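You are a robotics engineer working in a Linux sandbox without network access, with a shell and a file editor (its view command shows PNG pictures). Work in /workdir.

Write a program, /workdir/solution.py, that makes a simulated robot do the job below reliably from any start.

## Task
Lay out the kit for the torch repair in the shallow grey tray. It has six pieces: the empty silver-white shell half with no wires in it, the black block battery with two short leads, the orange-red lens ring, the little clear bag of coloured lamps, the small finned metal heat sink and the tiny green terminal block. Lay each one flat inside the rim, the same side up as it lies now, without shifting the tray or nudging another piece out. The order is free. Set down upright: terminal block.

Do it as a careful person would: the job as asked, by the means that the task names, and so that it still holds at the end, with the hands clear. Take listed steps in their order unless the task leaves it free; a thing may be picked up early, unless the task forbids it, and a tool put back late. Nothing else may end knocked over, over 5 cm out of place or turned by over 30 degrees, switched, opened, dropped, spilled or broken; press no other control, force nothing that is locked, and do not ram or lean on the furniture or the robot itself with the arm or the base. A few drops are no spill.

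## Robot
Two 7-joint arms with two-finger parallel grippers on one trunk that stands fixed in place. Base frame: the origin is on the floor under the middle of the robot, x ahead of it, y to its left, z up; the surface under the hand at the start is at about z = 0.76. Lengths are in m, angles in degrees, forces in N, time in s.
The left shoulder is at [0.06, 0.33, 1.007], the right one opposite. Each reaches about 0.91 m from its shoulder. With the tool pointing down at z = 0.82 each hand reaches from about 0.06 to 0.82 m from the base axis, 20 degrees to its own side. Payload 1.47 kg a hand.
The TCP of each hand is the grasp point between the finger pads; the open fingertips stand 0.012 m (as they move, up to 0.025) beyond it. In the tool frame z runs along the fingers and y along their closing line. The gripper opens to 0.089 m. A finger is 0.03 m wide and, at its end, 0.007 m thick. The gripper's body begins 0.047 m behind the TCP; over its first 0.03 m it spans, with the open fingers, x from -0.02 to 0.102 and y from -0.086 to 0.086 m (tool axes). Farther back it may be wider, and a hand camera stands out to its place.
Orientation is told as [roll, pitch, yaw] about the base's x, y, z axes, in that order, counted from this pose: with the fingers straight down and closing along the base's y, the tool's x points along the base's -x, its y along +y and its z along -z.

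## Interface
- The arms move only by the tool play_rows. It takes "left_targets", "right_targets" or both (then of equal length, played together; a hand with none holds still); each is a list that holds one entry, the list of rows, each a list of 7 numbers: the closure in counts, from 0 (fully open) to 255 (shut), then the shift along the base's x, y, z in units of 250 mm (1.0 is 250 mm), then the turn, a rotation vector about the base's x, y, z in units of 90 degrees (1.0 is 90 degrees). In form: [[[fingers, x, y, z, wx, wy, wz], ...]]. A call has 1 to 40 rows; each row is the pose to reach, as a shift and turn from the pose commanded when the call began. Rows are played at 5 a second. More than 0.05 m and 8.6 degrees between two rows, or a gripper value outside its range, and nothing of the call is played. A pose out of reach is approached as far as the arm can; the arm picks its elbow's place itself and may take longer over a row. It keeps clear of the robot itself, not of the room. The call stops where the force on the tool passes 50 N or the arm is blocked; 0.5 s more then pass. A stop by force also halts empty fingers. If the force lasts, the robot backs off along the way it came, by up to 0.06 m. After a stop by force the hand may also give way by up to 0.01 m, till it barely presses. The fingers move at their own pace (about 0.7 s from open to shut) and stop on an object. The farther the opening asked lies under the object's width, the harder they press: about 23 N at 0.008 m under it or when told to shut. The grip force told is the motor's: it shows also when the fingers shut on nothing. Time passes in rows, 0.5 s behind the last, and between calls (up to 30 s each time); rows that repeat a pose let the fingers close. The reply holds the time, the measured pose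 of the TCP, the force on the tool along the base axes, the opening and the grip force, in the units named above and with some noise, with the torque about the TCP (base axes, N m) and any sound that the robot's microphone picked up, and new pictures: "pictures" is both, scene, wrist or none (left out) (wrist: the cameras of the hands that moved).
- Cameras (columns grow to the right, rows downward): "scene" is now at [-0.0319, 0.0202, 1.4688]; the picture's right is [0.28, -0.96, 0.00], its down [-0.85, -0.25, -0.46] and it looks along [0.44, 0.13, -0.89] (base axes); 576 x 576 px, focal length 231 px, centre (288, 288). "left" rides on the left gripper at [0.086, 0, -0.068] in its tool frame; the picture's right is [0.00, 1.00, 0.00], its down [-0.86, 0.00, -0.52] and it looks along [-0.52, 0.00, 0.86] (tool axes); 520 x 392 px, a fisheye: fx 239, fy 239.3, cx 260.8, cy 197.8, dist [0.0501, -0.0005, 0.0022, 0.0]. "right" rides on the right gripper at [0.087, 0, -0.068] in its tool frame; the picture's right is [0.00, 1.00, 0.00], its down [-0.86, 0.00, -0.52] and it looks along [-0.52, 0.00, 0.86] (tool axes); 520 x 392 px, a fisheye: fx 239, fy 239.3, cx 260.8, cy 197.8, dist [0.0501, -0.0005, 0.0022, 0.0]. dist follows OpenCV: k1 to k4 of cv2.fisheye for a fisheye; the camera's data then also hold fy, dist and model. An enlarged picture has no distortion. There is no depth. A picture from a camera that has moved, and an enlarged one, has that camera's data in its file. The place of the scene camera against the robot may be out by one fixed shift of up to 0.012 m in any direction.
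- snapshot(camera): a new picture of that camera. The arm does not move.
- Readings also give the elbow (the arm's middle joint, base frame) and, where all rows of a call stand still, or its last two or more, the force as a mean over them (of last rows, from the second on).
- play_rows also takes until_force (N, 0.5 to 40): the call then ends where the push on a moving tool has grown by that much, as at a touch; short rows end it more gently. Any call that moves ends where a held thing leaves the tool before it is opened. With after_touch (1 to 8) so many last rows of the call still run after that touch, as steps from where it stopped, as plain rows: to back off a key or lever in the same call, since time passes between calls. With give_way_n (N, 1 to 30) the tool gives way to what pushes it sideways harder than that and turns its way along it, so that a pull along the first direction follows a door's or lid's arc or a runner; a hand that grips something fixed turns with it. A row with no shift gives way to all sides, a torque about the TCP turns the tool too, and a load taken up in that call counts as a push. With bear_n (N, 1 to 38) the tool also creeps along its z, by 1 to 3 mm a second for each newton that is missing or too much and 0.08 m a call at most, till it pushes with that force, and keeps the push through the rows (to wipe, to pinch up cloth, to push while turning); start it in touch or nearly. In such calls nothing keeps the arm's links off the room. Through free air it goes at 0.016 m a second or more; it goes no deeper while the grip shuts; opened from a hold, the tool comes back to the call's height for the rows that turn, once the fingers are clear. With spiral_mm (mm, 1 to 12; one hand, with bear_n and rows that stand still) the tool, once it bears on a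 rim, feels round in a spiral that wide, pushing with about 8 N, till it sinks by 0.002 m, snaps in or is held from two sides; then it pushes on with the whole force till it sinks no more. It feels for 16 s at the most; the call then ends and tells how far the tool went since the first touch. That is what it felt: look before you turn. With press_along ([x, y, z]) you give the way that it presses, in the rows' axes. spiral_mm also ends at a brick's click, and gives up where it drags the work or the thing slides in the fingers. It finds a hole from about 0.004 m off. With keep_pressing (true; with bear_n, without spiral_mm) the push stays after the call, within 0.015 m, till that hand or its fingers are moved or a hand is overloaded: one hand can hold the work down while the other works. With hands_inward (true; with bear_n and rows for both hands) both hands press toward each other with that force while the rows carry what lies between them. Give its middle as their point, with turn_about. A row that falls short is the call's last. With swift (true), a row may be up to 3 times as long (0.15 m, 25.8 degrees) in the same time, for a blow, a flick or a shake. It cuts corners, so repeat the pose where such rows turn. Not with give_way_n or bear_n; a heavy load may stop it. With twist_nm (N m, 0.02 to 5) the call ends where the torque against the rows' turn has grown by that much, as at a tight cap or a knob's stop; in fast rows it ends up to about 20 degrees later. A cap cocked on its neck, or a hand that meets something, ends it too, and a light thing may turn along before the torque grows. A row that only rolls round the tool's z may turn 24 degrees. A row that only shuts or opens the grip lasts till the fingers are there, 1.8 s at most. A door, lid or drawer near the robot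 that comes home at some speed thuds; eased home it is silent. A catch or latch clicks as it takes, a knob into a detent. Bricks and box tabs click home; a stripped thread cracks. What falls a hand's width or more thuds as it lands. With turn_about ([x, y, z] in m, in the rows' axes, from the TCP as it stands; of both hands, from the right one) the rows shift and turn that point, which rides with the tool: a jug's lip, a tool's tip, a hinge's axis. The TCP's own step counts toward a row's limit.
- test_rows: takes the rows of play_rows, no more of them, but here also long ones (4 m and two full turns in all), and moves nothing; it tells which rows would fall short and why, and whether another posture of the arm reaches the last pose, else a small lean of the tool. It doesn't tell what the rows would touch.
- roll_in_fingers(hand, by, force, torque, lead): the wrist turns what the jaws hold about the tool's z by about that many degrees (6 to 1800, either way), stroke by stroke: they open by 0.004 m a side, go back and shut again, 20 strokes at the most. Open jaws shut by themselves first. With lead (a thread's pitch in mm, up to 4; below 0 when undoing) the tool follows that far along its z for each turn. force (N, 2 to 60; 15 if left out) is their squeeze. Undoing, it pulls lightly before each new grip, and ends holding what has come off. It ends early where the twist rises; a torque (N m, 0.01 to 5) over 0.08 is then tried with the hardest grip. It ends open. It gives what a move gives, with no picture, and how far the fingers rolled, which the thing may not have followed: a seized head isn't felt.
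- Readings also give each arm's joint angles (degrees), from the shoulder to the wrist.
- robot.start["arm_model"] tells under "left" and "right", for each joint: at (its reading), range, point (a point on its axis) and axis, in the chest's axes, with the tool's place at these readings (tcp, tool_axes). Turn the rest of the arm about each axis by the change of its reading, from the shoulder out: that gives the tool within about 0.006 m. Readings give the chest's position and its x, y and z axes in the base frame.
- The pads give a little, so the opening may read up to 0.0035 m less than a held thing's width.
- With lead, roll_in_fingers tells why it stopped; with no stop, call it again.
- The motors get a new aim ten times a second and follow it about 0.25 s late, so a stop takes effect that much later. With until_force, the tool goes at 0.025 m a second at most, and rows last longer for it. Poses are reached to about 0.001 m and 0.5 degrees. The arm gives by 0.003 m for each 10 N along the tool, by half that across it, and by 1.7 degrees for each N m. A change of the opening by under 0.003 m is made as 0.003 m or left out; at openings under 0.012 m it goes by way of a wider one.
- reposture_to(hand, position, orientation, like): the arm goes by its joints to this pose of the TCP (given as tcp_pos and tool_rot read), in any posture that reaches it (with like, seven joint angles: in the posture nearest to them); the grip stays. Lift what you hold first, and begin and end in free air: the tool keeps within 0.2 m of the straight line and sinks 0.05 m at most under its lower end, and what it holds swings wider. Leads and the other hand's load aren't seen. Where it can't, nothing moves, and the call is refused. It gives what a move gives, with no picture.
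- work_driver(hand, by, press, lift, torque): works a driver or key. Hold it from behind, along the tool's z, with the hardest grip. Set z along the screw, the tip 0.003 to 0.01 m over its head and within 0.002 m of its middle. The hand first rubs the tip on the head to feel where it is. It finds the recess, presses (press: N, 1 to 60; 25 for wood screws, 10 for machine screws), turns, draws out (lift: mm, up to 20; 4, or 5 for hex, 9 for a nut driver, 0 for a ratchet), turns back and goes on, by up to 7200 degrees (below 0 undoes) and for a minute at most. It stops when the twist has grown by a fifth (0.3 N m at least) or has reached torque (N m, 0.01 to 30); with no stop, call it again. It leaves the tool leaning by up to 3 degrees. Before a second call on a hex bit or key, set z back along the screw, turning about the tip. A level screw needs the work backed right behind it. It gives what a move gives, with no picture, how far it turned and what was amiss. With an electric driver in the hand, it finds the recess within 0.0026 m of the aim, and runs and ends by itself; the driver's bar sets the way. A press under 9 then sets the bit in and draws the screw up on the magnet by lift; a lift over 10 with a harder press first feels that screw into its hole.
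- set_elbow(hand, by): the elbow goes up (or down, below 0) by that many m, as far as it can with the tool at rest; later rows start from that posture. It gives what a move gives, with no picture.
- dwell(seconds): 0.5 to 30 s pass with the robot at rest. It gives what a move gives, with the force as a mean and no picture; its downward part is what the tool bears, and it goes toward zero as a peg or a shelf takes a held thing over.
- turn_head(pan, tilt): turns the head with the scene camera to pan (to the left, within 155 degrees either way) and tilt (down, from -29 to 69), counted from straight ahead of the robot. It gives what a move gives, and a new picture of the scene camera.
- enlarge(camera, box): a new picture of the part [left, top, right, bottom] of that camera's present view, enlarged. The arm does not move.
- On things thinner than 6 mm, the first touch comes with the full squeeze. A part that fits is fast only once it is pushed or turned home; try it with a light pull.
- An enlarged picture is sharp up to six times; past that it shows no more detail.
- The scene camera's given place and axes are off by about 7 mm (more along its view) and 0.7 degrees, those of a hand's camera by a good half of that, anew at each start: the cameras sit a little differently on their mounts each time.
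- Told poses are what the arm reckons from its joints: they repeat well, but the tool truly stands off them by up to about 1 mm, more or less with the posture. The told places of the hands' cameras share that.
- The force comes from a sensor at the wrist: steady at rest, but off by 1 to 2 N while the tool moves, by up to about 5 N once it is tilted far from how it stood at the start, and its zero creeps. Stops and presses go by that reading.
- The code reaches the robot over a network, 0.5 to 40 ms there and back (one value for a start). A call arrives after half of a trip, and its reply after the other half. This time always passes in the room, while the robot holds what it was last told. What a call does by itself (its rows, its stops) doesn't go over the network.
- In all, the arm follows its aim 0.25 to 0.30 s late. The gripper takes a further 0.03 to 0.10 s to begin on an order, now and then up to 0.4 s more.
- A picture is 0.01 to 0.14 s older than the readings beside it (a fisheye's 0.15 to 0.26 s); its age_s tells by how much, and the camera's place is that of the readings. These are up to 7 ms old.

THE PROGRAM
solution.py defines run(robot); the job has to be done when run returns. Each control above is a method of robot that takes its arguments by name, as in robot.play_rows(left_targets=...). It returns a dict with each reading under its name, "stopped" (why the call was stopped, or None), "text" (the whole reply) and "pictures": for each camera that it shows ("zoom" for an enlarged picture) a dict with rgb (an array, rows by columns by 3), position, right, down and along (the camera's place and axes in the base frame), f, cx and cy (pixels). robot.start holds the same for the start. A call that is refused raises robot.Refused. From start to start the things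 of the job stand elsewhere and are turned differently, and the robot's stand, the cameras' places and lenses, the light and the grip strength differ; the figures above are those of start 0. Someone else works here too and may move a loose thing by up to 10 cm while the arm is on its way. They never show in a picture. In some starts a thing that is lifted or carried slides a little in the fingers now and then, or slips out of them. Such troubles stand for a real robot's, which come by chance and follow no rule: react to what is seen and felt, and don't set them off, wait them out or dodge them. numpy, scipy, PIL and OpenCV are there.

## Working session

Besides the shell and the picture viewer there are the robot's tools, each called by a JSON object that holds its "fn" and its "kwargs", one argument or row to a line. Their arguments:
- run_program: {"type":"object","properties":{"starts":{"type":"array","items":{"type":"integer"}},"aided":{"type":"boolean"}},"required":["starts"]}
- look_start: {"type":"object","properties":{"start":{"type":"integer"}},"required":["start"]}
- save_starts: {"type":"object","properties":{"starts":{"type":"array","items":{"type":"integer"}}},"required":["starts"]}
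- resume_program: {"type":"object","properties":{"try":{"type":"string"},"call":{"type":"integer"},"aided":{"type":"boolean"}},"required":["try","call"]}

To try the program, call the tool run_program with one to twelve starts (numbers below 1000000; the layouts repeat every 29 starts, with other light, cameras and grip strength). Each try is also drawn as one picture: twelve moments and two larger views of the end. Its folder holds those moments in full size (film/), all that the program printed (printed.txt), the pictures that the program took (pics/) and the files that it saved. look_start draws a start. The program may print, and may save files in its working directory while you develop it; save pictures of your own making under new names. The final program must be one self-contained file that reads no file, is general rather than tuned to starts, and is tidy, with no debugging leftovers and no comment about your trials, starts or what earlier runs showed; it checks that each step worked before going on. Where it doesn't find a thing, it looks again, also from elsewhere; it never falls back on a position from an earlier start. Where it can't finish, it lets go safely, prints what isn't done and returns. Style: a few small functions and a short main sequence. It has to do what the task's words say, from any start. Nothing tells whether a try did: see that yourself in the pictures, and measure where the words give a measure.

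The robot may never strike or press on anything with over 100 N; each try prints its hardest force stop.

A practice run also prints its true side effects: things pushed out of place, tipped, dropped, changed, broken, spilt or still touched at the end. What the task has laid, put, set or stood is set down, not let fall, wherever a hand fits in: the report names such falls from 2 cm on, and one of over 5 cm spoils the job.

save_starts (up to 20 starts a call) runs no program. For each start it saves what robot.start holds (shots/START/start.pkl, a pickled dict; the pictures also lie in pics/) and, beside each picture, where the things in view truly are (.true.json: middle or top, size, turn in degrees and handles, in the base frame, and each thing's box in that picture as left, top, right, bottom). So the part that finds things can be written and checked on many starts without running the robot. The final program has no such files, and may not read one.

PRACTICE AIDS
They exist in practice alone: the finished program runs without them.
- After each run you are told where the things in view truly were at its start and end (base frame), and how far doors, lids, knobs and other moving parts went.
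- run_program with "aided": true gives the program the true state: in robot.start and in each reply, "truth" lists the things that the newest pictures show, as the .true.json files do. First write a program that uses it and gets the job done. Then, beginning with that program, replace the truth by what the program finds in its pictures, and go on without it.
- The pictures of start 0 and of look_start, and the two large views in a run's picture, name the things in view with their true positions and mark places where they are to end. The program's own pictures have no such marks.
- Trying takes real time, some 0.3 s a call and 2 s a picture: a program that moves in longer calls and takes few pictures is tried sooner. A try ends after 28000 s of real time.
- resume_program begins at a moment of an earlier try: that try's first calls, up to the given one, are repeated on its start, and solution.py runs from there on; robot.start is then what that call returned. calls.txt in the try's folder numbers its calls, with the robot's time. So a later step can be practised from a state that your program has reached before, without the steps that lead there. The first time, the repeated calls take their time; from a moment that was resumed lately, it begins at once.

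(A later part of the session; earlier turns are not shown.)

{"fn": "run_program", "kwargs": {
  "starts": [27,42,31,33],
  "aided": true
}}

```text
start 27: the program ran to its end; ended at 1175 s after 916 calls; force stops 0; side effects: used heat sink tipped; picture: runs/023_start27/film.png
truly, at the start (base frame, m): lens ring middle [0.73, 0.037, 0.765], turned -90.0 degrees; parts tray top [0.327, 0.024, 0.764], turned -180.0 degrees; upper torch shell middle [0.261, 0.267, 0.771], turned -153.0 degrees; torch battery middle [0.44, -0.149, 0.77], turned 59.0 degrees; small parts bag middle [0.442, -0.344, 0.766], turned 12.0 degrees; used heat sink middle [0.237, -0.249, 0.766], turned -128.0 degrees; terminal block middle [0.454, -0.289, 0.766], turned 82.0 degrees; block battery middle [0.505, -0.279, 0.768], turned 82.0 degrees; phone middle [0.601, 0.236, 0.764], turned -78.0 degrees; red probe middle [0.562, -0.316, 0.765], turned 90.0 degrees; volume knob middle [0.558, 0.314, 0.771], turned to 70.0 degrees (shut 0.0, open 270.0); circuit board middle [0.605, -0.195, 0.767], turned -84.0 degrees; glass fuse middle [0.506, -0.36, 0.763], turned -75.0 degrees; red clip jaw middle [0.63, 0.121, 0.767], turned to -0.0 degrees (shut 0.0, open 14.0); bass knob middle [0.554, 0.333, 0.771], turned to -0.0 degrees (shut -135.0, open 135.0); stylus middle [0.52, -0.101, 0.764], turned 75.0 degrees
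truly, at the end (base frame, m): lens ring middle [0.322, -0.009, 0.769], turned -141.0 degrees; parts tray top [0.327, 0.023, 0.764], turned -180.0 degrees; upper torch shell middle [0.38, 0.03, 0.775], turned 89.0 degrees; torch battery middle [0.264, 0.057, 0.774], turned 90.0 degrees; small parts bag middle [0.325, 0.061, 0.77], turned 0.0 degrees; used heat sink middle [0.266, -0.238, 0.77], turned 179.0 degrees; terminal block middle [0.267, -0.025, 0.77], turned 90.0 degrees; torch tail cap middle [0.57, 0.52, 0.844], turned -90.0 degrees; pocket torch switch middle [0.555, 0.52, 0.802], slid to -0.0 (shut 0.0, open 0.006); pocket torch middle [0.57, 0.52, 0.798], turned -90.0 degrees; red probe lead middle [0.557, -0.498, 0.766]; cell tester sliding contact middle [0.59, 0.695, 0.79], slid to 0.0 (shut 0.0, open 0.012); cell tester middle [0.61, 0.655, 0.776], turned -90.0 degrees; rechargeable cell middle [0.555, 0.792, 0.771], turned -91.0 degrees; glass fuse middle [0.506, -0.36, 0.763], turned -75.0 degrees; screw jar lid middle [0.66, -0.82, 0.979], turned -90.0 degrees
truly, parts that move: volume knob turns from 0 (shut) to 270 (open) degrees: 70 at the start, 70 to 70 on the way, 70 at the end; red clip jaw turns from 0 (shut) to 14 (open) degrees: -0 at the start, -0 to -0 on the way, -0 at the end; bass knob turns from -135 (shut) to 135 (open) degrees: -0 at the start, -0 to -0 on the way, -0 at the end; pocket torch switch slides from 0 (shut) to 6 (open) mm: -0 at the start, -0 to -0 on the way, -0 at the end; cell tester sliding contact slides from 0 (shut) to 12 (open) mm: 0 at the start, 0 to 0 on the way, 0 at the end; treble knob turns from -135 (shut) to 135 (open) degrees: 50 at the start, 50 to 50 on the way, 50 at the end; small black clip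 jaw turns from 0 (shut) to 14 (open) degrees: -0 at the start, -0 to -0 on the way, -0 at the end; phone power button slides from 0 (shut) to 0 (open) mm: -0 at the start, -0 to -0 on the way, -0 at the end
Setback with the heat sink: stopped in row 4 (right hand): the held thing left the tool; the commanded pose is now the measured one
Setback with the heat sink: the heat sink is nowhere to be seen
Setback with the heat sink: the heat sink is nowhere to be seen
Setback with the heat sink: the heat sink is nowhere to be seen
Setback with the heat sink: the heat sink is nowhere to be seen
Setback with the heat sink: the heat sink is nowhere to be seen
Setback with the heat sink: the heat sink is nowhere to be seen
Setback with the terminal block: dropped for practice
Not laid in the tray: heat sink.

start 42: the program ran to its end; ended at 1128 s after 735 calls; force stops 0; side effects: terminal block was dropped, not set down; picture: runs/023_start42/film.png
truly, at the start (base frame, m): lens ring middle [0.73, 0.037, 0.765], turned -90.0 degrees; parts tray top [0.403, 0.084, 0.764], turned -6.0 degrees; upper torch shell middle [0.287, 0.442, 0.771], turned 11.0 degrees; torch battery middle [0.368, -0.162, 0.77], turned -63.0 degrees; small parts bag middle [0.4, -0.321, 0.766], turned -76.0 degrees; used heat sink middle [0.346, -0.051, 0.766], turned 167.0 degrees; terminal block middle [0.228, -0.224, 0.766], turned 117.0 degrees; parts tray middle [0.403, 0.084, 0.772], turned -6.0 degrees; phone middle [0.601, 0.236, 0.764], turned -78.0 degrees; volume knob middle [0.558, 0.314, 0.771], turned to 70.0 degrees (shut 0.0, open 270.0); bass knob middle [0.554, 0.333, 0.771], turned to -0.0 degrees (shut -135.0, open 135.0); red clip jaw middle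 [0.63, 0.121, 0.767], turned to -0.0 degrees (shut 0.0, open 14.0); treble knob middle [0.549, 0.352, 0.771], turned to 50.0 degrees (shut -135.0, open 135.0); torch reflector middle [0.611, 0.043, 0.777], turned -58.0 degrees; amplifier middle [0.607, 0.345, 0.77], turned 102.0 degrees; yellow lamp wire middle [0.645, 0.053, 0.779]
truly, at the end (base frame, m): lens ring middle [0.395, 0.051, 0.769], turned -137.0 degrees; parts tray top [0.403, 0.084, 0.764], turned -6.0 degrees; upper torch shell middle [0.29, 0.445, 0.771], turned 11.0 degrees; torch battery middle [0.359, 0.105, 0.774], turned -95.0 degrees; small parts bag middle [0.394, 0.118, 0.77], turned 12.0 degrees; used heat sink middle [0.464, 0.022, 0.77], turned 55.0 degrees; terminal block middle [0.456, 0.136, 0.77], turned -63.0 degrees; torch tail cap middle [0.57, 0.52, 0.844], turned -90.0 degrees; pocket torch middle [0.57, 0.52, 0.798], turned -90.0 degrees; red probe lead middle [0.557, -0.498, 0.766]; cell tester sliding contact middle [0.59, 0.695, 0.79], slid to 0.0 (shut 0.0, open 0.012); cell tester middle [0.61, 0.655, 0.776], turned -90.0 degrees; rechargeable cell middle [0.555, 0.792, 0.771], turned -91.0 degrees; glass fuse middle [0.506, -0.36, 0.763], turned -75.0 degrees; screw jar middle [0.66, -0.82, 0.939], turned -90.0 degrees; treble knob middle [0.549, 0.352, 0.771], turned to 50.0 degrees (shut -135.0, open 135.0)
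truly, parts that move: volume knob turns from 0 (shut) to 270 (open) degrees: 70 at the start, 70 to 70 on the way, 70 at the end; bass knob turns from -135 (shut) to 135 (open) degrees: -0 at the start, -0 to -0 on the way, -0 at the end; red clip jaw turns from 0 (shut) to 14 (open) degrees: -0 at the start, -0 to -0 on the way, -0 at the end; treble knob turns from -135 (shut) to 135 (open) degrees: 50 at the start, 50 to 50 on the way, 50 at the end; pocket torch switch slides from 0 (shut) to 6 (open) mm: -0 at the start, -0 to -0 on the way, -0 at the end; cell tester sliding contact slides from 0 (shut) to 12 (open) mm: 0 at the start, 0 to 0 on the way, 0 at the end; small black clip jaw turns from 0 (shut) to 14 (open) degrees: -0 at the start, -0 to -0 on the way, -0 at the end; torch slide switch slides from 0 (shut) to 4 (open) mm: 0 at the start, 0 to 0 on the way, 0 at the end
Setback with the heat sink: dropped for practice
Setback with the heat sink: there is no room for the fingers
Setback with the heat sink: there is no room for the fingers
Setback with the heat sink: there is no room for the fingers
Setback with the heat sink: there is no room for the fingers
Setback with the heat sink: there is no room for the fingers
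Setback with the heat sink: there is no room for the fingers
Something is in the way of the shell half; putting it back.
Something is in the way of the shell half; putting it back.
Something is in the way of the shell half; putting it back.
Something is in the way of the shell half; putting it back.
Something is in the way of the shell half; putting it back.
Something is in the way of the shell half; putting it back.
Something is in the way of the shell half; putting it back.
Setback with the terminal block: dropped for practice
Setback with the terminal block: there is no room for the fingers
Setback with the terminal block: there is no room for the fingers
Setback with the terminal block: there is no room for the fingers
Setback with the terminal block: there is no room for the fingers
Setback with the terminal block: there is no room for the fingers
Setback with the terminal block: there is no room for the fingers
Not laid in the tray: heat sink, shell half, terminal block.

start 31: the program ran to its end; ended at 1158 s after 792 calls; force stops 0; side effects: none; picture: runs/023_start31/film.png
truly, at the start (base frame, m): lens ring middle [0.73, -0.013, 0.765], turned -90.0 degrees; parts tray top [0.363, 0.044, 0.764], turned 7.0 degrees; upper torch shell middle [0.374, 0.442, 0.771], turned -165.0 degrees; torch battery middle [0.322, -0.154, 0.77], turned -146.0 degrees; small parts bag middle [0.413, -0.353, 0.766], turned 105.0 degrees; used heat sink middle [0.326, -0.394, 0.766], turned -42.0 degrees; terminal block middle [0.283, -0.39, 0.766], turned 159.0 degrees; parts tray middle [0.363, 0.044, 0.772], turned 7.0 degrees; block battery middle [0.505, -0.329, 0.768], turned 82.0 degrees; phone middle [0.601, 0.186, 0.764], turned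 -78.0 degrees; volume knob middle [0.558, 0.264, 0.771], turned to 70.0 degrees (shut 0.0, open 270.0); bass knob middle [0.554, 0.283, 0.771], turned to -0.0 degrees (shut -135.0, open 135.0); red clip jaw middle [0.63, 0.071, 0.767], turned to -0.0 degrees (shut 0.0, open 14.0); torch reflector middle [0.611, -0.007, 0.777], turned -58.0 degrees; treble knob middle [0.549, 0.302, 0.771], turned to 50.0 degrees (shut -135.0, open 135.0); stylus middle [0.52, -0.151, 0.764], turned 75.0 degrees
truly, at the end (base frame, m): lens ring middle [0.361, 0.009, 0.769], turned -125.0 degrees; parts tray top [0.363, 0.044, 0.764], turned 7.0 degrees; upper torch shell middle [0.378, 0.445, 0.771], turned -161.0 degrees; torch battery middle [0.316, 0.057, 0.774], turned -83.0 degrees; small parts bag middle [0.355, 0.079, 0.77], turned -173.0 degrees; used heat sink middle [0.386, 0.106, 0.77], turned -11.0 degrees; terminal block middle [0.307, -0.011, 0.77], turned 97.0 degrees; torch tail cap middle [0.57, 0.47, 0.844], turned -90.0 degrees; pocket torch switch middle [0.555, 0.47, 0.802], slid to -0.0 (shut 0.0, open 0.006); sponge middle [0.37, 0.85, 0.776]; red probe lead middle [0.557, -0.548, 0.766]; cell tester sliding contact middle [0.59, 0.645, 0.79], slid to 0.0 (shut 0.0, open 0.012); pocket torch middle [0.57, 0.47, 0.798], turned -90.0 degrees; glass fuse middle [0.506, -0.41, 0.763], turned -75.0 degrees; rechargeable cell middle [0.555, 0.742, 0.771], turned -91.0 degrees; cell tester middle [0.61, 0.605, 0.776], turned -90.0 degrees
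truly, parts that move: volume knob turns from 0 (shut) to 270 (open) degrees: 70 at the start, 70 to 70 on the way, 70 at the end; bass knob turns from -135 (shut) to 135 (open) degrees: -0 at the start, -0 to -0 on the way, -0 at the end; red clip jaw turns from 0 (shut) to 14 (open) degrees: -0 at the start, -0 to -0 on the way, -0 at the end; treble knob turns from -135 (shut) to 135 (open) degrees: 50 at the start, 50 to 50 on the way, 50 at the end; pocket torch switch slides from 0 (shut) to 6 (open) mm: -0 at the start, -0 to -0 on the way, -0 at the end; cell tester sliding contact slides from 0 (shut) to 12 (open) mm: 0 at the start, 0 to 0 on the way, 0 at the end; phone power button slides from 0 (shut) to 0 (open) mm: -0 at the start, -0 to -0 on the way, -0 at the end; torch slide switch slides from 0 (shut) to 4 (open) mm: 0 at the start, 0 to 0 on the way, 0 at the end
Setback with the heat sink: dropped for practice
Setback with the heat sink: there is no room for the fingers
Setback with the heat sink: there is no room for the fingers
Setback with the heat sink: there is no room for the fingers
Setback with the heat sink: there is no room for the fingers
Setback with the heat sink: there is no room for the fingers
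Setback with the heat sink: there is no room for the fingers
Something is in the way of the bag of lamps; putting it back.
Something is in the way of the bag of lamps; putting it back.
Something is in the way of the bag of lamps; putting it back.
Something is in the way of the bag of lamps; putting it back.
Something is in the way of the shell half; putting it back.
Something is in the way of the shell half; putting it back.
Something is in the way of the shell half; putting it back.
Something is in the way of the shell half; putting it back.
Something is in the way of the shell half; putting it back.
Something is in the way of the shell half; putting it back.
Something is in the way of the shell half; putting it back.
Setback with the terminal block: dropped for practice
Not laid in the tray: heat sink, shell half.

start 33: the program ran to its end; ended at 3722 s after 2145 calls; force stops 0; side effects: terminal block tipped; picture: runs/023_start33/film.png
truly, at the start (base frame, m): lens ring middle [0.73, 0.037, 0.765], turned -90.0 degrees; parts tray top [0.282, 0.102, 0.764], turned 179.0 degrees; upper torch shell middle [0.44, 0.494, 0.771], turned 115.0 degrees; torch battery middle [0.406, -0.184, 0.77], turned -139.0 degrees; small parts bag middle [0.248, -0.271, 0.766], turned -54.0 degrees; used heat sink middle [0.252, -0.123, 0.766], turned 84.0 degrees; terminal block middle [0.277, -0.212, 0.766], turned 131.0 degrees; volume knob middle [0.558, 0.314, 0.771], turned to 70.0 degrees (shut 0.0, open 270.0); phone middle [0.601, 0.236, 0.764], turned -78.0 degrees; bass knob middle [0.554, 0.333, 0.771], turned to -0.0 degrees (shut -135.0, open 135.0); treble knob middle [0.549, 0.352, 0.771], turned to 50.0 degrees (shut -135.0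, open 135.0); amplifier middle [0.607, 0.345, 0.77], turned 102.0 degrees; red clip jaw middle [0.63, 0.121, 0.767], turned to -0.0 degrees (shut 0.0, open 14.0); block battery middle [0.505, -0.279, 0.768], turned 82.0 degrees; torch reflector middle [0.611, 0.043, 0.777], turned -58.0 degrees; stylus middle [0.52, -0.101, 0.764], turned 75.0 degrees
truly, at the end (base frame, m): lens ring middle [0.276, 0.067, 0.769], turned -137.0 degrees; parts tray top [0.283, 0.1, 0.764], turned 180.0 degrees; upper torch shell middle [0.336, 0.105, 0.775], turned 85.0 degrees; torch battery middle [0.237, 0.118, 0.774], turned -91.0 degrees; small parts bag middle [0.279, 0.138, 0.77], turned -1.0 degrees; used heat sink middle [0.209, 0.09, 0.77], turned -91.0 degrees; torch tail cap middle [0.57, 0.52, 0.844], turned -90.0 degrees; pocket torch middle [0.57, 0.52, 0.798], turned -90.0 degrees; red probe lead middle [0.557, -0.498, 0.766]; cell tester sliding contact middle [0.59, 0.695, 0.79], slid to 0.0 (shut 0.0, open 0.012); sponge middle [0.37, 0.9, 0.776]; cell tester middle [0.61, 0.655, 0.776], turned -90.0 degrees; rechargeable cell middle [0.555, 0.792, 0.771], turned -91.0 degrees; glass fuse middle [0.506, -0.36, 0.763], turned -75.0 degrees; screw jar lid middle [0.66, -0.82, 0.979], turned -90.0 degrees; screw jar middle [0.66, -0.82, 0.939], turned -90.0 degrees
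truly, parts that move: volume knob turns from 0 (shut) to 270 (open) degrees: 70 at the start, 70 to 70 on the way, 70 at the end; bass knob turns from -135 (shut) to 135 (open) degrees: -0 at the start, -0 to -0 on the way, -0 at the end; treble knob turns from -135 (shut) to 135 (open) degrees: 50 at the start, 50 to 50 on the way, 50 at the end; red clip jaw turns from 0 (shut) to 14 (open) degrees: -0 at the start, -0 to -0 on the way, -0 at the end; pocket torch switch slides from 0 (shut) to 6 (open) mm: -0 at the start, -0 to -0 on the way, -0 at the end; cell tester sliding contact slides from 0 (shut) to 12 (open) mm: 0 at the start, 0 to 0 on the way, 0 at the end; phone power button slides from 0 (shut) to 0 (open) mm: -0 at the start, -0 to -0 on the way, -0 at the end; torch slide switch slides from 0 (shut) to 4 (open) mm: 0 at the start, 0 to 0 on the way, 0 at the end
Setback with the heat sink: dropped for practice
Setback with the terminal block: the arm fell short
Setback with the terminal block: the terminal block is nowhere to be seen
Setback with the terminal block: the terminal block is nowhere to be seen
Setback with the terminal block: the terminal block is nowhere to be seen
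Setback with the terminal block: the terminal block is nowhere to be seen
Setback with the terminal block: the terminal block is nowhere to be seen
Setback with the terminal block: the terminal block is nowhere to be seen
Not laid in the tray: terminal block.
```

```bash
cd /workdir && cat mk.sh && wc -l vision.py motion.py && cat vision.py
```

```text
#!/bin/sh
cd /workdir; cat vision.py motion.py > clean.py
if [ "$1" = clean ]; then cp clean.py solution.py; else cat clean.py harness.py $1 > solution.py; fi
python3 -m pyflakes clean.py 2>/dev/null; python3 -c "import solution"; wc -l clean.py
  239 vision.py
  481 motion.py
  720 total
"""Lays the six pieces of the torch repair kit in the grey tray.

Places are (x, y, yaw) and tool poses (x, y, z, yaw, pitch, roll), in metres and degrees.
Each thing is drawn in millimetres about its grasp point; the jaws close along its y.
"""
from collections import Counter, namedtuple
from contextlib import suppress
from itertools import product

import cv2
import numpy as np
from scipy.spatial.transform import Rotation

TABLE = 0.76
TRAY_FLOOR = TABLE + 0.004
TONES = {TABLE: 1, TRAY_FLOOR: 0.82}  # how light each ground is drawn
HIGH = 0.95  # the hands travel freely above this height
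OPEN = 0.0888
SPARE = {TABLE: 0.014, TRAY_FLOOR: 0.008}  # how much wider than a piece the fingers open on each ground
BENCH_MIDDLE, BENCH_REACH = np.array([0.52, 0.05]), np.array([0.32, 0.55])
SEARCH_SPOTS = list(product((0.31, 0.52, 0.73), (0.44, 0.22, 0, -0.22, -0.44)))
SIDES = 180, 60, 300  # twists of the wrist that show a thing from all round
OTHER_GRIPS = (90, 0), (0, 0.012), (90, 0.012)  # turn and shift, for a hemmed-in piece
TRIES = 12


def box(length, width, x=0, y=0):
    return np.array([(-1, -1), (1, -1), (1, 1), (-1, 1), (-1, -1)]) * [length / 2, width / 2] + [x, y]


def circle(radius, x=0):
    angles = np.linspace(0, 2 * np.pi, 25)
    return np.stack([x + radius * np.cos(angles), radius * np.sin(angles)], -1)


def spin(points, yaw):
    cos, sin = np.cos(np.radians(yaw)), np.sin(np.radians(yaw))
    return np.asarray(points) @ np.array([[cos, sin], [-sin, cos]])


def wrap(angle, period=360):
    return (angle + period / 2) % period - period / 2


# A mark is a cue that shows within or along some outlines, at each of the given heights.
Mark = namedtuple('Mark', 'cue heights outlines')
# A block can tip over; the outlines on its faces, listed by (axis, side), tell how it lies.
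Block = namedtuple('Block', 'least_fit faces')
# A rounded thing rolls in the grip unless both fingertips reach flat down to the ground.
Thing = namedtuple('Thing', 'name size symmetry slot least_score marks block rounded', defaults=[None, False])

SHELL_RIM = np.array([(45, 27), (40, 26), (34, 23), (28, 20), (21, 18.7), (-55, 18.3), (-51, -18.3), (36, -18.3),
                      (46, -21), (57, -25)])
FINS = [np.array([(-10, y), (10, y)]) for y in np.linspace(-10.5, 10.5, 13)]
COMB = [np.array([(y, -4.2), (y, 6.5)]) for y in np.linspace(-10.5, 10.5, 13)] + [np.array([(-11, -4.2), (11, -4.2)])]
SCREWS = [circle(1.7, x) for x in (-7.5, -2.5, 2.5, 7.5)]
WIRE_HOLES = [box(3.2, 4, x, -3.2) for x in (-7.5, -2.5, 2.5, 7.5)]
# Upright, tipped with the top toward -x, and upside down.
STANCES = [Rotation.from_euler('zy', angles, degrees=True).as_matrix()
           for angles in ((0, 0), (0, -90), (90, -90), (180, -90), (270, -90), (90, 180))]

TRAY_INSIDE = 194, 144
TRAY = Thing('tray', (200, 150, 25), 180, None, 0.57, [Mark('edge', [24], [box(197, 147)])])
PIECES = [
    Thing('heat sink', (20, 22, 13), 180, (73, 12, 0), 0.4,
          [Mark('edge', [13], FINS), Mark('edge', [1], [box(20, 22)]), Mark('busy', [2, 13], [box(20, 22)])],
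          Block(0.43, {(2, 1): FINS, (0, 1): COMB, (0, -1): COMB})),
    Thing('lens ring', (50, 50, 11), 1, (6, 33, 90), 0.3,
          [Mark('red', [0, 5, 11], [circle(25), circle(21.5)])]),
    Thing('battery', (42, 22, 20), 180, (55, -26, 90), 0.66,
          [Mark('dark', [0, 20], [box(41.5, 21.5)])]),
    Thing('bag of lamps', (52, 34, 12), 360, (3, -36, 90), 0.3,
          [Mark('red', [6], [box(9, 5, 0.8, 8.3)]), Mark('green', [6], [box(9, 5, -0.6, -3)]),
           Mark('amber', [6], [box(9, 5, 8.1, -9)])], rounded=True),
    Thing('shell half', (115, 39, 23), 360, (-55, -4, 90), 0.5,
          [Mark('edge', [18], [SHELL_RIM]), Mark('ridge', [18], [SHELL_RIM]), Mark('grey', [18], [box(90, 30, -10)])]),
    Thing('terminal block', (20, 10, 13), 180, (61, 49, 90), 0.42,
          [Mark('green', [0, 13], [box(20, 10)])], Block(0.36, {(2, 1): SCREWS, (1, 1): WIRE_HOLES})),
]


# ---------------------------------------------------------------- seeing

def axes(camera):
    return np.array([camera['right'], camera['down'], camera['along']])


def project(camera, points):
    x, y, z = np.moveaxis((np.asarray(points) - camera['position']) @ axes(camera).T, -1, 0)
    if camera.get('model') == 'fisheye':
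        off_axis = np.hypot(x, y) + 1e-9
        angle = np.arctan2(off_axis, z)
        scale = angle * np.polyval([*camera['dist'][::-1], 1], angle ** 2) / off_axis
    else:
        scale = 1 / np.maximum(z, 1e-3)
    return camera['cx'] + camera['f'] * scale * x, camera['cy'] + camera.get('fy', camera['f']) * scale * y


def sample(image, u, v):
    return cv2.remap(image, np.float32(u - 0.5), np.float32(v - 0.5), cv2.INTER_LINEAR,
                     borderMode=cv2.BORDER_REPLICATE)


def blur(image, sigma):
    return cv2.GaussianBlur(image, (0, 0), sigma)


def plan_view(picture, xs, ys, ground, height):
    """The picture laid onto a level above the ground, evened out in colour, and where it has data."""
    u, v = project(picture, np.stack(np.broadcast_arrays(xs, ys[:, None], ground + height / 1000), -1))
    rows, columns = picture['rgb'].shape[:2]
    seen = (u > 2) & (v > 2) & (u < columns - 2) & (v < rows - 2)
    pixels_per_cell = np.median(np.hypot(np.diff(u), np.diff(v)))
    view = sample(blur(picture['rgb'], np.clip(0.3 * pixels_per_cell, 0.1, 3)), u, v).astype('f4') + 1
    colours = view[seen][::7] if seen.sum() > 100 else np.ones((10, 3))
    light = np.argsort(colours.sum(1))[len(colours) * 55 // 100:len(colours) * 9 // 10]
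    return view / colours[light].mean(0) * TONES[ground], seen


def edges(brightness, seen, grain, softness, faintest):
    """Edges as vectors at twice their normal's angle, up to 1 long."""
    dy, dx = np.gradient(blur(np.log(brightness + 0.15), softness / grain), grain)
    weight = seen / (dx * dx + dy * dy + faintest ** 2)
    return np.float32(np.dstack([(dx * dx - dy * dy) * weight, 2 * dx * dy * weight]))


def cue_map(cue, view, seen, grain):
    """How strongly each cell shows the cue, up to 1."""
    if cue == 'edge':
        return blur(edges(view.mean(-1), seen, grain, 0.4, 0.025), 0.7 / grain)
    shade = np.log(view.mean(-1) + 0.15)
    if cue == 'ridge':
        xx, yy, xy = (cv2.Sobel(blur(shade, 0.6 / grain), -1, *order) for order in ((2, 0), (0, 2), (1, 1)))
        weight = seen * (xx + yy < 0) / (np.hypot(xx - yy, 2 * xy) + 0.04 * grain ** 2)
        return blur(np.float32(np.dstack([(yy - xx) * weight, -2 * xy * weight])), 0.5 / grain)
    detail = (blur(shade, 0.4 / grain) - blur(shade, 1.2 / grain)) ** 2
    if cue == 'busy':
        return seen * (1 - 1 / (1 + blur(detail, 1 / grain) / 0.03 ** 2))
    if cue == 'grey':
        view = blur(view, 1 / grain)
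        tint = cv2.dilate(np.ptp(view, axis=-1) / (view.max(-1) + 0.1), np.ones((int(12 / grain) | 1,) * 2))
        plain = np.clip(3 - 10 * tint, 0, 1) * np.clip(view.max(-1) / 0.15 - 2, 0, 1)
        return seen * (2 * plain - 1) * (1 - 1 / (1 + blur(detail, 3 / grain) / 0.02 ** 2))
    if cue == 'dark':
        return seen * np.clip((0.5 - view.max(-1)) / 0.15, 0, 1)
    r, g, b = np.moveaxis(view / (view.max(-1, keepdims=True) + 0.1), -1, 0)
    if cue == 'green':
        across_screws = np.ones((int(4 / grain) | 1,) * 2)
        return seen * cv2.morphologyEx(np.clip((g - np.maximum(r, b)) / 0.2, 0, 1), cv2.MORPH_CLOSE, across_screws)
    return seen * np.clip((r - np.maximum(g, b)) / 0.3 if cue == 'red' else (np.minimum(r, g) - b) / 0.25, 0, 1)


def stencil(mark, yaw, grain, half):
    """Weights that score a cue map: along the outlines for lines, else inside against the surround."""
    lines = [np.round((spin(outline, yaw) / grain + half) * 16).astype('i4') for outline in mark.outlines]
    if mark.cue in ('edge', 'ridge'):
        field = np.zeros((2 * half + 1, 2 * half + 1, 2), 'f4')
        for line in lines:
            for a, b in zip(line, line[1:]):
                twice = 2 * np.arctan2(*(b - a)[::-1])
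                cv2.line(field, a.tolist(), b.tolist(), (-np.cos(twice), -np.sin(twice)), shift=4)
        return field / np.linalg.norm(field, axis=-1).sum()
    inside = cv2.fillPoly(np.zeros((2 * half + 1,) * 2, 'u1'), lines, 1, shift=4)
    away = cv2.distanceTransform(1 - inside, cv2.DIST_L2, 3) * grain
    surround = (away > 1.25) & (away < 5)
    penalty = {'grey': 0, 'busy': 1}.get(mark.cue, 1.75)
    return np.float32(inside / inside.sum() - penalty * surround / surround.sum())


def radius(thing):
    return np.hypot(*thing.size[:2]) / 2


def grid(centre, reach, grain, margin):
    """The x and y of cells, grain mm wide, that lie within reach of the centre or in a margin of so many more."""
    cells = np.round(np.ones(2) * reach * 1000 / grain) + margin
    return [middle + np.arange(-n, n + 1) * grain / 1000 for middle, n in zip(centre, cells)]


def matches(picture, thing, centre, reach, ground, grain, yaws, count):
    """The best few (score, place) of the thing within reach of the centre, on a grid of grain mm."""
    half = int((radius(thing) + 5) / grain) + 1
    xs, ys = grid(centre, reach, grain, half)
    layers = [np.float32(np.min([cue_map(mark.cue, *plan_view(picture, xs, ys, ground, height), grain)
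                                 for height in mark.heights], 0)) for mark in thing.marks]
    best, best_yaw = -1, 0
    for yaw in yaws:
        fits = [cv2.matchTemplate(layer, stencil(mark, yaw, grain, half), cv2.TM_CCORR)
                for layer, mark in zip(layers, thing.marks)]
        score = np.prod(np.maximum(fits, 0.02), 0) ** (1 / len(fits))
        best, best_yaw = np.maximum(score, best), np.where(score > best, yaw, best_yaw)
    found = []
    for _ in range(count):
        row, column = np.unravel_index(best.argmax(), best.shape)
        found.append((float(best[row, column]), np.array([xs[column + half], ys[row + half], best_yaw[row, column]])))
        cv2.circle(best, (int(column), int(row)), int(radius(thing) / grain), -1, -1)
    return [match for match in found if match[0] > 0]


def locate(picture, thing, centre, reach, ground=TABLE, share=1.0):
    """Places where the picture shows the thing with at least that share of its usual score, best first."""
    grain = max(0.8, radius(thing) / 45)
    step = min(np.degrees(2.5 * grain / radius(thing)), 10)
    rough = matches(picture, thing, centre, reach, ground, grain, np.arange(0, thing.symmetry, step), 3)
    fine = [matches(picture, thing, place, 0.005, ground, 0.6, place[2] + np.linspace(-step, step, 9), 1)[0]
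            for _, place in rough]
    return [place for score, place in sorted(fine, key=lambda match: -match[0]) if score >= share * thing.least_score]


def wireframe(piece, turn, eye):
    """The visible outlines of a turned block, cast from the eye onto the level of the block's middle."""
    for axis, side in product(range(3), (1, -1)):
        if side * (eye @ turn)[axis] > piece.size[axis] / 2:
            for outline in box(*np.delete(piece.size, axis)), *piece.block.faces.get((axis, side), []):
                points = np.insert(outline, axis, side * piece.size[axis] / 2, 1) @ turn.T
                yield eye[:2] + (points - eye)[:, :2] * eye[2] / (eye[2] - points[:, 2:])


def stance_fits(picture, piece, stance, spot, ground):
    """For yaws all round, the best (fit, x, y, yaw) of a block in that stance near the spot."""
    grain, half, middle = 0.5, 52, np.abs(stance[2]) @ piece.size / 2
    xs, ys = grid(spot, 0.015, grain, half)
    view, seen = plan_view(picture, xs, ys, ground, middle)
    layer = edges(view.min(-1), seen, grain, 0.3, 0.05)
    eye = 1000 * (picture['position'] - [*spot[:2], ground]) - [0, 0, middle]
    for yaw in range(0, 360, 6):
        turn = Rotation.from_euler('z', yaw, degrees=True).as_matrix() @ stance
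        lines = stencil(Mark('edge', [middle], wireframe(piece, turn, eye)), 0, grain, half)
        _, fit, _, (column, row) = cv2.minMaxLoc(cv2.matchTemplate(layer, lines, cv2.TM_CCORR))
        yield fit * np.sqrt(lines.any(-1).sum() / 500), xs[column + half], ys[row + half], yaw


def how_it_lies(pictures, piece, spot, ground):
    """The (fit, block as it lies, place) that best explain the pictures. A tipped block has no marks."""
    fits = np.mean([[list(stance_fits(picture, piece, stance, spot, ground)) for stance in STANCES]
                    for picture in pictures], 0)
    stance, yaw = np.unravel_index(fits[..., 0].argmax(), fits.shape[:2])
    tipped = piece._replace(size=tuple(np.abs(STANCES[stance]) @ piece.size), marks=[])
    return fits[stance, yaw, 0], tipped if stance else piece, fits[stance, yaw, 1:]
```

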